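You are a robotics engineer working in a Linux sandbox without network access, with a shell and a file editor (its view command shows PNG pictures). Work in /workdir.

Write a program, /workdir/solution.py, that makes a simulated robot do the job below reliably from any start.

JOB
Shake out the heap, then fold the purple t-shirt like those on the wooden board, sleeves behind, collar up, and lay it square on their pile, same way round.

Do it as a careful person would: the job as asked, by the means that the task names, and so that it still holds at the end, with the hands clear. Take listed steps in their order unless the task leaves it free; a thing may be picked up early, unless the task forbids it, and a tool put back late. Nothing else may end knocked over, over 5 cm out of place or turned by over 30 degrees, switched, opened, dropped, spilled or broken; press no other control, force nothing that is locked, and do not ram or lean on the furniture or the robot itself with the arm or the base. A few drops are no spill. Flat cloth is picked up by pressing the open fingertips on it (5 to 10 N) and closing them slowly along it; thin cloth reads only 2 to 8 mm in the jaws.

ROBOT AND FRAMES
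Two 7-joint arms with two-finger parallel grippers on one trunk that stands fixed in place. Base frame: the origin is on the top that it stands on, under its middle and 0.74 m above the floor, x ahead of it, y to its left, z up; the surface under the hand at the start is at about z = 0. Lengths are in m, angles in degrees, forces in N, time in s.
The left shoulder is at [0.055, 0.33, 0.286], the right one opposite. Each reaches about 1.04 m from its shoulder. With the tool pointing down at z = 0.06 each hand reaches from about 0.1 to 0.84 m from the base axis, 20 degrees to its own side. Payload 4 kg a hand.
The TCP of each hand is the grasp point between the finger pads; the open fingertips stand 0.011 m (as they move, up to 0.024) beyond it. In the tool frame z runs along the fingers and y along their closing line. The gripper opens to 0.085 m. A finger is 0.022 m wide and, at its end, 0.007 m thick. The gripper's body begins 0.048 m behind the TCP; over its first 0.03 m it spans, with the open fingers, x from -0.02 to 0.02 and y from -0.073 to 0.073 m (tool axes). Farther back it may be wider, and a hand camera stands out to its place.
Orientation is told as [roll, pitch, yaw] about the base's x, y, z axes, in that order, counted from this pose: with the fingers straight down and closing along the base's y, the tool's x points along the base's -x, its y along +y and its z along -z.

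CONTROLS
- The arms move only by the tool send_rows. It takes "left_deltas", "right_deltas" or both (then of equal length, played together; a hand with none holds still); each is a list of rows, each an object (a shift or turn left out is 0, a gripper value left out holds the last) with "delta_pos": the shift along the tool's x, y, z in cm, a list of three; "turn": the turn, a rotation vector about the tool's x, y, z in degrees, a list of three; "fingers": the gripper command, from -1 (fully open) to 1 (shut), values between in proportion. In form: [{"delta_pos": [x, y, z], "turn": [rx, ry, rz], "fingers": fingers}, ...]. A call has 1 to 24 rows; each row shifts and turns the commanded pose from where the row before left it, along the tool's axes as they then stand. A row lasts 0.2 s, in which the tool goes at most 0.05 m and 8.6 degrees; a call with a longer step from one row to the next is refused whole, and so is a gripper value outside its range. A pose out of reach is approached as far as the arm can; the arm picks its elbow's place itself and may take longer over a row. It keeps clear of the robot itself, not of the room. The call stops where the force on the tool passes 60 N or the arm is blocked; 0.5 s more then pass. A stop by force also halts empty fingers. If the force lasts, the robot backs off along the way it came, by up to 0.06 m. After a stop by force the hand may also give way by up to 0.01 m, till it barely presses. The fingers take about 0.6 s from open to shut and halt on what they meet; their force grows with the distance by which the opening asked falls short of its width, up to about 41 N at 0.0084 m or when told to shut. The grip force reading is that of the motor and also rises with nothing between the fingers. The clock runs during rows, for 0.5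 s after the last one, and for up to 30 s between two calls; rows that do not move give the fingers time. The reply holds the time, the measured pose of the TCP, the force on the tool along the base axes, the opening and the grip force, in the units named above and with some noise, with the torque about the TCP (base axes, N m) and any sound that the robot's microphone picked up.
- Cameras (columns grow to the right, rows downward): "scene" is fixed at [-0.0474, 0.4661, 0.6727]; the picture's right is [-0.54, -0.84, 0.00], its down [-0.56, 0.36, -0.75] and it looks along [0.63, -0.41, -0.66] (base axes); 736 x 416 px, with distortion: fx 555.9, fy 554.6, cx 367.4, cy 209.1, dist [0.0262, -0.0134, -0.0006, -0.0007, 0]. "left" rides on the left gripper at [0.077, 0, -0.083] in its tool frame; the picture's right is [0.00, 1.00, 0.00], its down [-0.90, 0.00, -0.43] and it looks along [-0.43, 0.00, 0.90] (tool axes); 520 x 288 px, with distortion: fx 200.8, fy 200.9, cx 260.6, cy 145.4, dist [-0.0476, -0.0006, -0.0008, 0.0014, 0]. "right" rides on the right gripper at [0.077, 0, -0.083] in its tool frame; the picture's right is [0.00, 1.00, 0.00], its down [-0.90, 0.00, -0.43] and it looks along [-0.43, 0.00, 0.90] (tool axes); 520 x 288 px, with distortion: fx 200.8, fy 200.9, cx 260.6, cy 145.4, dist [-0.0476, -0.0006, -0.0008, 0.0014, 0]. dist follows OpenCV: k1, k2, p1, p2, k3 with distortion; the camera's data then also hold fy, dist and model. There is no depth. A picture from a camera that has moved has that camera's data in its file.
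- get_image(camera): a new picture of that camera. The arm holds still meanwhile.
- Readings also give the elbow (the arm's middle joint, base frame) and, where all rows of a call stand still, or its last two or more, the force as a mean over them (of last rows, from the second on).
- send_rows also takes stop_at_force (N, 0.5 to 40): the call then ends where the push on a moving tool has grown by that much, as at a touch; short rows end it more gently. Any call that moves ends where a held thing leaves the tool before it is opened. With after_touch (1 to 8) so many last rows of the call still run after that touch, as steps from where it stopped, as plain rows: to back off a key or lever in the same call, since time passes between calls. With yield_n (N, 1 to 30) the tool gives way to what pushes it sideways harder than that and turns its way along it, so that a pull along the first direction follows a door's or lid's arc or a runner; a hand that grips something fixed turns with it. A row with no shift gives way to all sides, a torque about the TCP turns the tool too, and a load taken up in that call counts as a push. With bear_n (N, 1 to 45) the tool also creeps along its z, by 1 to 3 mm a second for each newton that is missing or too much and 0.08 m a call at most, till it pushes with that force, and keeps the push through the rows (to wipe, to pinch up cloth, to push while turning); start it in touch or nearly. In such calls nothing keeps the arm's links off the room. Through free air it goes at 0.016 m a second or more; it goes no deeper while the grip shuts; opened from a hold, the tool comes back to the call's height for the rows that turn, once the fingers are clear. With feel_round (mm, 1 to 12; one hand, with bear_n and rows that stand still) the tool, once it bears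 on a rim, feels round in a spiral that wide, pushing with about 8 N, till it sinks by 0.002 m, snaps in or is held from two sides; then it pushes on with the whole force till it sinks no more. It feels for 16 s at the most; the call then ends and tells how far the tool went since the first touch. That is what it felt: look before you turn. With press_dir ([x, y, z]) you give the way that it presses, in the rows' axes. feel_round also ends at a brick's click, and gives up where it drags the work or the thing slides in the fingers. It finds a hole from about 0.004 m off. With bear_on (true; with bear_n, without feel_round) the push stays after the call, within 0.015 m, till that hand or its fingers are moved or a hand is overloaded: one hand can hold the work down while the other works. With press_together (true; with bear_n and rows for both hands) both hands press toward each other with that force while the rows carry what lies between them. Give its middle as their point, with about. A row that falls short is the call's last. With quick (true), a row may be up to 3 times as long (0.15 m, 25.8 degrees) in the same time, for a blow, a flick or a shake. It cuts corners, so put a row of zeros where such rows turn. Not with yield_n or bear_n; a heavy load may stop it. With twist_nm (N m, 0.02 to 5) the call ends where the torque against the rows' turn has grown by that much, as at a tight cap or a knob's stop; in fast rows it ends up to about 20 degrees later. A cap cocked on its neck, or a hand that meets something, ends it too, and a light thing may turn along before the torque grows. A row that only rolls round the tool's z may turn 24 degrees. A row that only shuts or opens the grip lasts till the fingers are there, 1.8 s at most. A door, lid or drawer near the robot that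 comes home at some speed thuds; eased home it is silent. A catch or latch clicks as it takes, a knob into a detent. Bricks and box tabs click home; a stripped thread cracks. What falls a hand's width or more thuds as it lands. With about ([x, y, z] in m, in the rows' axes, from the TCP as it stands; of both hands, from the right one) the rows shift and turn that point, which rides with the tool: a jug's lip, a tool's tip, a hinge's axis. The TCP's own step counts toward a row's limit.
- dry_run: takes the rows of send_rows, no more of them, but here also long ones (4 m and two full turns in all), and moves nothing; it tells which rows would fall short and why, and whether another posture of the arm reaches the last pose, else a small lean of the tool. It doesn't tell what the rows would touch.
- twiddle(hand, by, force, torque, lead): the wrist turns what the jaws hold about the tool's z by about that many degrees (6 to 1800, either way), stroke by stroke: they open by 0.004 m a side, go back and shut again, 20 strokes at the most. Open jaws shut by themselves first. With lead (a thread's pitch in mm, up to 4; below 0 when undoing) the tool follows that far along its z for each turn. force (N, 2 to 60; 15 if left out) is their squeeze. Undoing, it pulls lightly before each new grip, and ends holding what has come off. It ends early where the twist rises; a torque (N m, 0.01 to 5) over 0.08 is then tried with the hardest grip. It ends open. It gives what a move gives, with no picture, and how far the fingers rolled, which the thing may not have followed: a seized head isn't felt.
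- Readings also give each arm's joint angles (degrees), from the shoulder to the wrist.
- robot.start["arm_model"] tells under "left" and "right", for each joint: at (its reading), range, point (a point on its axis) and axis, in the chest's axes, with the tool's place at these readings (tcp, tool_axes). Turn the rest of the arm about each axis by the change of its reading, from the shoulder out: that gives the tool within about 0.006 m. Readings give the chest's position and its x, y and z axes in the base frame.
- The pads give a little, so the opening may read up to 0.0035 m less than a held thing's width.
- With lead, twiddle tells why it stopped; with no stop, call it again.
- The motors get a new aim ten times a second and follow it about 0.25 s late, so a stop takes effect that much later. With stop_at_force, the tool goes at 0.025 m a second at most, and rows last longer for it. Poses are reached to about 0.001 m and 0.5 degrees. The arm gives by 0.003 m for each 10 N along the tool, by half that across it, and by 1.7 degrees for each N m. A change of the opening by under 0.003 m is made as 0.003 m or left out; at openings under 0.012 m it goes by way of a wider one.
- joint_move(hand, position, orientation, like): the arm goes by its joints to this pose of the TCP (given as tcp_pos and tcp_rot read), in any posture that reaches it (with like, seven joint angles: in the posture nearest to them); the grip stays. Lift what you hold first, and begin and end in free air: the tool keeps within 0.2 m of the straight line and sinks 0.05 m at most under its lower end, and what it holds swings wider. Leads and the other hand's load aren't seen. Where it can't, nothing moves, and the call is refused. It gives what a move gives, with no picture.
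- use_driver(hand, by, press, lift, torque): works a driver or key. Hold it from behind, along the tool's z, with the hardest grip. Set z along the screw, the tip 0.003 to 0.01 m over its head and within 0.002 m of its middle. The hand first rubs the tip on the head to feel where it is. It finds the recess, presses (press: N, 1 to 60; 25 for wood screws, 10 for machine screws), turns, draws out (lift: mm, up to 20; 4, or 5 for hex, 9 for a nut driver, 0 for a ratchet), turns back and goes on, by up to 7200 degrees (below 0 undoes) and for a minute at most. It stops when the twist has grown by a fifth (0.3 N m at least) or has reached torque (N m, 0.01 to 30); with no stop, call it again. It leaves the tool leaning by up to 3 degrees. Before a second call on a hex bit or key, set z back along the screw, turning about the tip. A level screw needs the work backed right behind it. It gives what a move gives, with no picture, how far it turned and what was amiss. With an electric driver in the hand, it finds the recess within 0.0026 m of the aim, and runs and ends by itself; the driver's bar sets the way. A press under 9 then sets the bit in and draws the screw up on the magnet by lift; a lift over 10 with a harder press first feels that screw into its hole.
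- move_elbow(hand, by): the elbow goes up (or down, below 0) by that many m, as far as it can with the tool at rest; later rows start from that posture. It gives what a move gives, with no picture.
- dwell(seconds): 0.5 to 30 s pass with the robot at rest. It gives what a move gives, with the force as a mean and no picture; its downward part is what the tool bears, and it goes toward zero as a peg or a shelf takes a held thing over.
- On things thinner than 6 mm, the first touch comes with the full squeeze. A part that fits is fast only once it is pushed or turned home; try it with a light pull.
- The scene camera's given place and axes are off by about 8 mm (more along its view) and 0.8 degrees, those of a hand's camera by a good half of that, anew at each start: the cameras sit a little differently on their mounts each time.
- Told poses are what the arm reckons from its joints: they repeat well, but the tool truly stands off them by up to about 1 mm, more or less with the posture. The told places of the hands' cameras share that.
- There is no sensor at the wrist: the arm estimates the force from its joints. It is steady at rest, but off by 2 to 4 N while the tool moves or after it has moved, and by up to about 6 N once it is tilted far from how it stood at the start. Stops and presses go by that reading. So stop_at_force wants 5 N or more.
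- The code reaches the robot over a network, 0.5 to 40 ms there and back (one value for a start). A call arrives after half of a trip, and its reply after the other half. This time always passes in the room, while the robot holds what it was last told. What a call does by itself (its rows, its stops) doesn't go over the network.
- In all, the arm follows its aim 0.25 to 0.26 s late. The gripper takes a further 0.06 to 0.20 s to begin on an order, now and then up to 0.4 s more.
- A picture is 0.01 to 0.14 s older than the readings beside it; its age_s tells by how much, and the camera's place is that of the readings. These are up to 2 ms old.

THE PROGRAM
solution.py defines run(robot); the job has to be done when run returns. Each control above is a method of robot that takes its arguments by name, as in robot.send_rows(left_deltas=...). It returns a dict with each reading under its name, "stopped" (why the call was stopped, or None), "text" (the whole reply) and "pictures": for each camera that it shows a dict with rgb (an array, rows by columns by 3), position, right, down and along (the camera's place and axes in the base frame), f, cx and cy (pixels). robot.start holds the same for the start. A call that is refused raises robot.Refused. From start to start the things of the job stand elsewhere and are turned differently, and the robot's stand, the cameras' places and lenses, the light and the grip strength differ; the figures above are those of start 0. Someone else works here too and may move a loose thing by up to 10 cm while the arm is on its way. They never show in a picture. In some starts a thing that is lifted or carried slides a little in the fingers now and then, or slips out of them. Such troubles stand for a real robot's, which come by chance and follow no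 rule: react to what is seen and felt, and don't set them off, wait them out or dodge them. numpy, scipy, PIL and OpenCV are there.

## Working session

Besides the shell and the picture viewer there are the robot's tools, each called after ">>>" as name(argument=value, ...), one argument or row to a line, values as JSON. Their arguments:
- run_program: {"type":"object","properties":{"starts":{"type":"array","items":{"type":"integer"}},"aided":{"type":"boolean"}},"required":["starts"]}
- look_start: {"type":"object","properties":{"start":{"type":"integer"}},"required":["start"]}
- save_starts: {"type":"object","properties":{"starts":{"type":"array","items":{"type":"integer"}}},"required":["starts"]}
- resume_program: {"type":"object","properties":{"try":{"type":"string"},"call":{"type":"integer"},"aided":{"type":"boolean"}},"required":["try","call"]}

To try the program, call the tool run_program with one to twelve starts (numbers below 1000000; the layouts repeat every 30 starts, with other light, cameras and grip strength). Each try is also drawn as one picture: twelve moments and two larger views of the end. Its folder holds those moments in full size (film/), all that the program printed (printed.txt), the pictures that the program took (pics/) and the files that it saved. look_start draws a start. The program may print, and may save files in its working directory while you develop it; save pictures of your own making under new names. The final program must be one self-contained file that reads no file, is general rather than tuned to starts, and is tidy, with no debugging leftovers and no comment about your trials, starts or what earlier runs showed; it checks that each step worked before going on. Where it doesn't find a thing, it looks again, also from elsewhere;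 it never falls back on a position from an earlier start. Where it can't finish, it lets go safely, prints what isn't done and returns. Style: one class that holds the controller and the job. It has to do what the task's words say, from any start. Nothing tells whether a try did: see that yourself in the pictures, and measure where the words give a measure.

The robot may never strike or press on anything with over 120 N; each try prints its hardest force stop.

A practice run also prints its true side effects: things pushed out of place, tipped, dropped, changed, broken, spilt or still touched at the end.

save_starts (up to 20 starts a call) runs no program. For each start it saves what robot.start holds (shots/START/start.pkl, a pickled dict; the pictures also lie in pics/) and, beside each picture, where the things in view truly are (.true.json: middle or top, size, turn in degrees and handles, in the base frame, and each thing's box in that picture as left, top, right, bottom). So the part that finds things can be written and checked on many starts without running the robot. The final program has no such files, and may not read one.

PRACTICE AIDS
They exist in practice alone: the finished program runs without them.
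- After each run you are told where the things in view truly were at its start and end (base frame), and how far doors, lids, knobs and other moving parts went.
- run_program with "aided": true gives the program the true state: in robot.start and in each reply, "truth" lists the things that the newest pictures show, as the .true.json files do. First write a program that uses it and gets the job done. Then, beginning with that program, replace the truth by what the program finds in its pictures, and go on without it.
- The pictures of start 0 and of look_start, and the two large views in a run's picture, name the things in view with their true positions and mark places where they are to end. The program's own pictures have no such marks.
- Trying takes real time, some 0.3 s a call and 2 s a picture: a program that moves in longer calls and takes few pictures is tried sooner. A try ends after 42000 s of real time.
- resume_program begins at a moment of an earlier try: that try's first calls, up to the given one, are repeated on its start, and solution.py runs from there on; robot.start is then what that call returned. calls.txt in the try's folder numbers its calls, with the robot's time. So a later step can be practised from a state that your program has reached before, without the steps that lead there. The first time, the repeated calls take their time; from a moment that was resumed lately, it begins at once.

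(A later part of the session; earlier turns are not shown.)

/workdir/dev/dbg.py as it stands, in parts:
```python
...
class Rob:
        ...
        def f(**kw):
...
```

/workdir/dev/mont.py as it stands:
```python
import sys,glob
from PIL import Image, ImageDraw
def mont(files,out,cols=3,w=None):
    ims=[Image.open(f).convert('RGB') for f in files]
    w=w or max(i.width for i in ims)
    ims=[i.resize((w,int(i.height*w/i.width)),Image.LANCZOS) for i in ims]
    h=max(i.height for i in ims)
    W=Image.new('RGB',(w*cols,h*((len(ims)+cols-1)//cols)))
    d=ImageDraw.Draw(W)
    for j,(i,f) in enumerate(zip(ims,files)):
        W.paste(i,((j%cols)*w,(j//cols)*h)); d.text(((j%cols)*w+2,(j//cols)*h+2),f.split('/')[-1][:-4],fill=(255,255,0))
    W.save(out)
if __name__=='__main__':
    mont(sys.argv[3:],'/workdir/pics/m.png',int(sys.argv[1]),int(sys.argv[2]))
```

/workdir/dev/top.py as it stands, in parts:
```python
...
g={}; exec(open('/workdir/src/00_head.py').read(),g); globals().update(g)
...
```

View /workdir/pics/t.png

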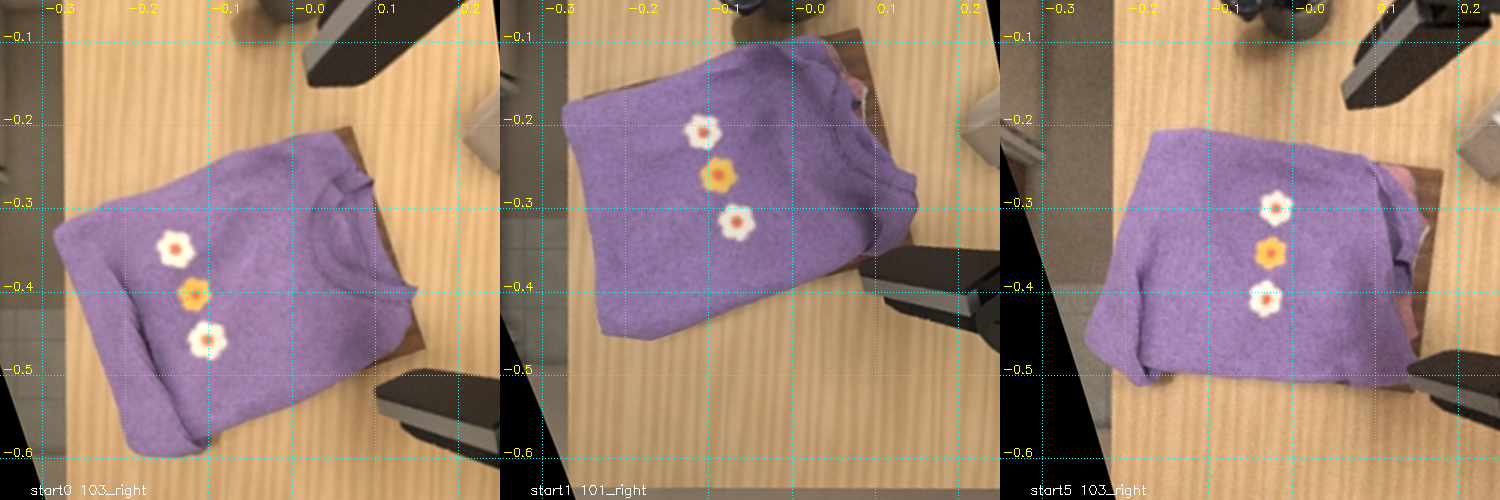

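```bash
cd /workdir && cat > dev/pl.py <<'E'
# pl.py RUN START... : list picture files with their step, e.g. used as $(python3 dev/pl.py 019 0 -s hem -c left -n 0)
import sys,glob,re,argparse
a=argparse.ArgumentParser(); a.add_argument('run'); a.add_argument('starts',nargs='+'); a.add_argument('-p',nargs='*',default=[])
a=a.parse_args()
for s in a.starts:
    d=f'runs/{a.run}_start{s}'; files=[f for f in sorted(glob.glob(d+'/pics/*.png')) if '/000_' not in f]; step=''; rows=[]
    for l in open(d+'/log.txt'):
        if l.startswith('STEP'): step=l.split()[1]
        m=re.match(r'#\d+ pic (\w+)',l)
        if m and files: rows.append((step,m[1],files.pop(0)))
    if not a.p: print(s,' '.join(f"{st}:{f.split('/')[-1][:-4]}" for st,c,f in rows))
    for p in a.p:
        st,c,n=p.split(':'); r=[f for x,y,f in rows if x==st and y.startswith(c)]
        try: print(r[int(n)])
        except IndexError: pass
E
python3 dev/pl.py 019 0; K="x=(-.15,.56),y=(-.25,.7),res=.0027" C=6 python3 dev/top.py $(python3 dev/pl.py 019 0 1 5 2 -p hem:l:0 hem:r:0 turn:l:0 turn:r:0 carry:l:0 carry:r:0)
```

```text
0 shake:002_left shake:003_right shake:004_scene shake:011_scene shake:013_scene shake:015_left shake:022_scene shake:025_scene shake:028_left shake:035_scene shake:037_scene hem:040_left hem:041_right hem:042_scene hem:049_scene hem:051_scene hem:053_scene turn:057_left turn:058_right turn:059_scene turn:066_scene turn:070_scene pile:075_right carry:077_left carry:078_right carry:079_scene carry:084_scene carry:089_left carry:090_right carry:093_left carry:094_right carry:096_left carry:097_right look:103_right
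```

View /workdir/pics/t.png

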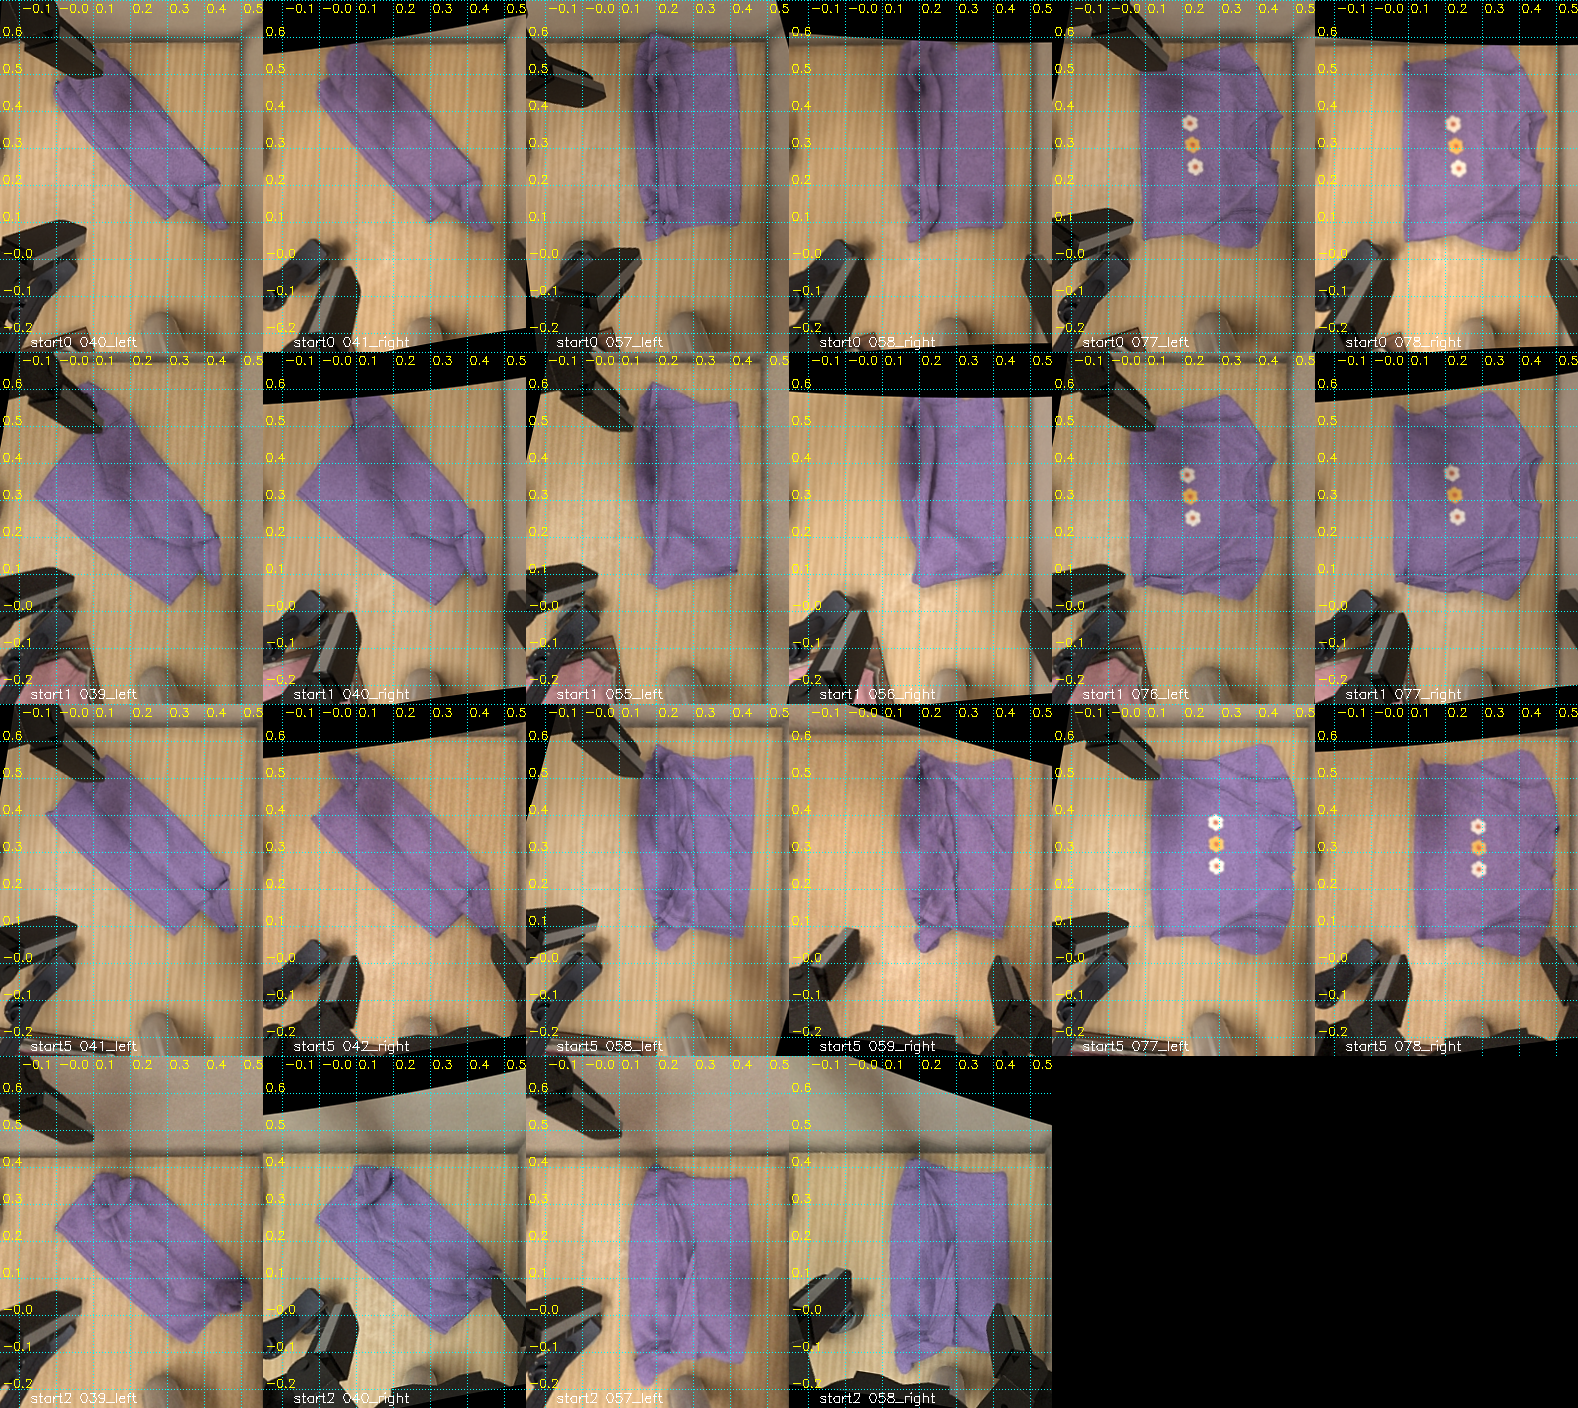

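```bash
cd /workdir && grep -E "^(TAKE|END|Try)|Fz" runs/019_start2/log.txt | tail -14 | sed -E 's/q\[[^]]*\]//g' | cut -c1-170; for s in 9 10; do echo; grep -E "^(TAKE|END|Try|STEP)|plan" runs/019_start$s/log.txt | tail -3 | cut -c1-200; done; python3 dev/mont.py 5 320 $(python3 dev/pl.py 019 3 8 9 10 2 -p shake:l:1 shake:s:3 shake:l:2 shake:s:5 hem:l:0)
```

```text
END [0.461 0.122 0.   ] -179.7648224749636 0.4959683858995073
TAKE {'left': ([0.448, 0.354, 0.0], -90), 'right': ([0.45, -0.11, 0.0], -90)}
#58 t116.8 rt1074 send l[0.448 0.349 0.042]  Fz0.3 w0.0504 r[ 0.449 -0.094  0.038]  Fz-1.1 w0.0504  
#59 t119.2 rt1098 send l[0.449 0.351 0.029]  Fz8.4 w0.006 r[ 0.452 -0.094  0.027]  Fz20.4 w0.0  
#60 t122.1 rt1129 send l[0.45  0.35  0.029]  Fz6.5 w0.0255 r[ 0.448 -0.095  0.026]  Fz15.7 w0.0273  
#61 t123.2 rt1138 send l[0.447 0.35  0.094]  Fz-0.1 w0.0255 r[ 0.449 -0.094  0.089]  Fz-2.3 w0.0249  
Trying again: a pinch caught no cloth
#62 t126.1 rt1140 send l[0.124 0.297 0.441]  Fz-0.1 w0.0852 r[0.286 0.056 0.443]  Fz1.4 w0.0852  
END [0.477 0.121 0.   ] -179.74819439906878 0.49765776893858804
TAKE {'left': ([0.464, 0.354, 0.0], -90), 'right': ([0.466, -0.111, 0.0], -90)}
#66 t133.9 rt1154 send l[0.462 0.347 0.042]  Fz-0.3 w0.0504 r[ 0.462 -0.096  0.038]  Fz-0.6 w0.0504  
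#67 t136.3 rt1181 send l[0.464 0.349 0.03 ]  Fz10.2 w0.0069 r[ 0.461 -0.099  0.027]  Fz21.4 w0.0  
#68 t139.0 rt1214 send l[0.464 0.348 0.03 ]  Fz8.8 w0.0255 r[ 0.462 -0.098  0.027]  Fz21.8 w0.0261  
#69 t140.3 rt1224 send l[0.462 0.348 0.093]  Fz0.2 w0.0252 r[ 0.463 -0.096  0.089]  Fz-0.5 w0.0249  

  File "solution.py", line 999, in plan
    try: return super().plan(*a,**k)
  File "solution.py", line 495, in plan

  File "solution.py", line 999, in plan
    try: return super().plan(*a,**k)
  File "solution.py", line 495, in plan
```

View /workdir/pics/m.png

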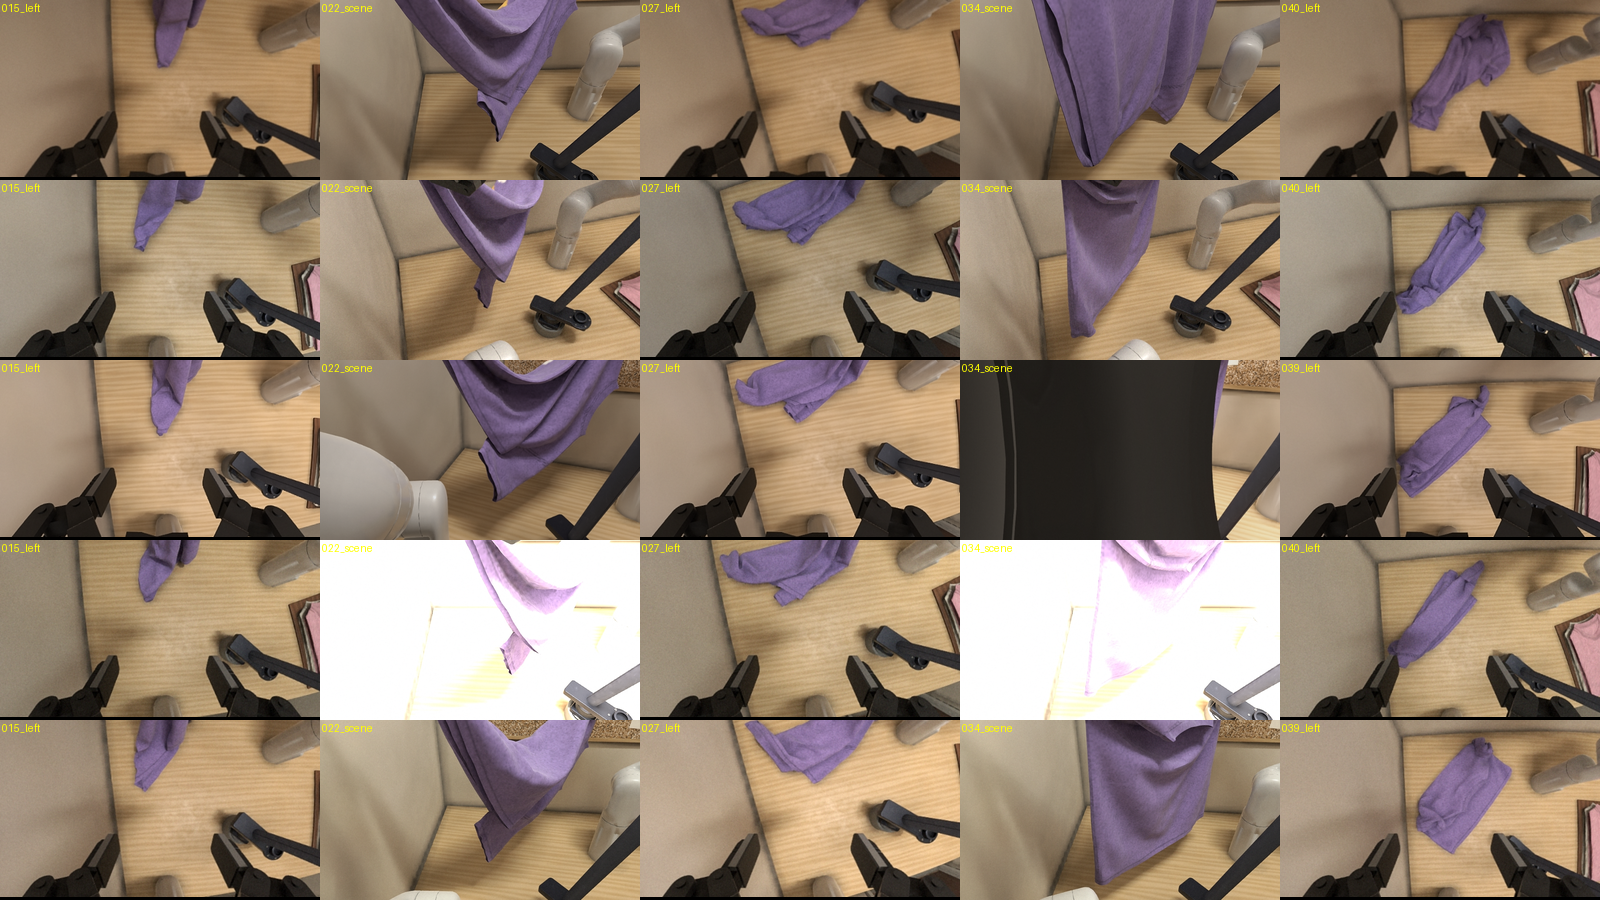

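```bash
cd /workdir && ls && ls src dev runs | head -150 && wc -l src/*
```

```text
dev
old
pics
runs
shots
solution.py
src
start0
dev:
b.sh
body.py
c1.py
dbg.py
dims.py
e1.py
e10.py
e11.py
e12.py
e13.py
e14.py
e2.py
e3.py
e4.py
e5.py
e6.py
e7.py
e8.py
e9.py
f.sh
fake.py
geo.py
j.py
k1.py
k2.py
k3.py
kin.py
lib.py
mk.sh
mont.py
pl.py
postov.py
postpics.py
rep.py
see.py
sheet.sh
t1.py
t2.py
top.py
vis.py
x.py

runs:
002_start1
003_start0
004_start0
005_start0
006_start0
007_start0
008_start1
008_start10
008_start13
008_start17
008_start2
008_start3
008_start4
008_start5
008_start6
008_start7
008_start8
008_start9
009_start0
009_start2
009_start5
009_start8
010_start0
010_start1
010_start10
010_start12
010_start5
010_start7
011_start0
011_start1
011_start10
011_start12
011_start2
011_start3
011_start5
011_start8
012_start0
013_start0
013_start1
013_start10
013_start2
013_start3
013_start5
013_start8
013_start9
014_start0
014_start1
014_start14
014_start3
014_start5
014_start6
014_start8
014_start9
015_start5
016_start5
017_start1
018_start0
018_start1
018_start3
018_start5
018_start8
018_start9
019_start0
019_start1
019_start10
019_start2
019_start3
019_start5
019_start8
019_start9

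src:
00_head.py
10_plan.py
20_move.py
30_see.py
40_job.py
  191 src/00_head.py
  306 src/10_plan.py
  119 src/20_move.py
  136 src/30_see.py
  214 src/40_job.py
  966 total
```

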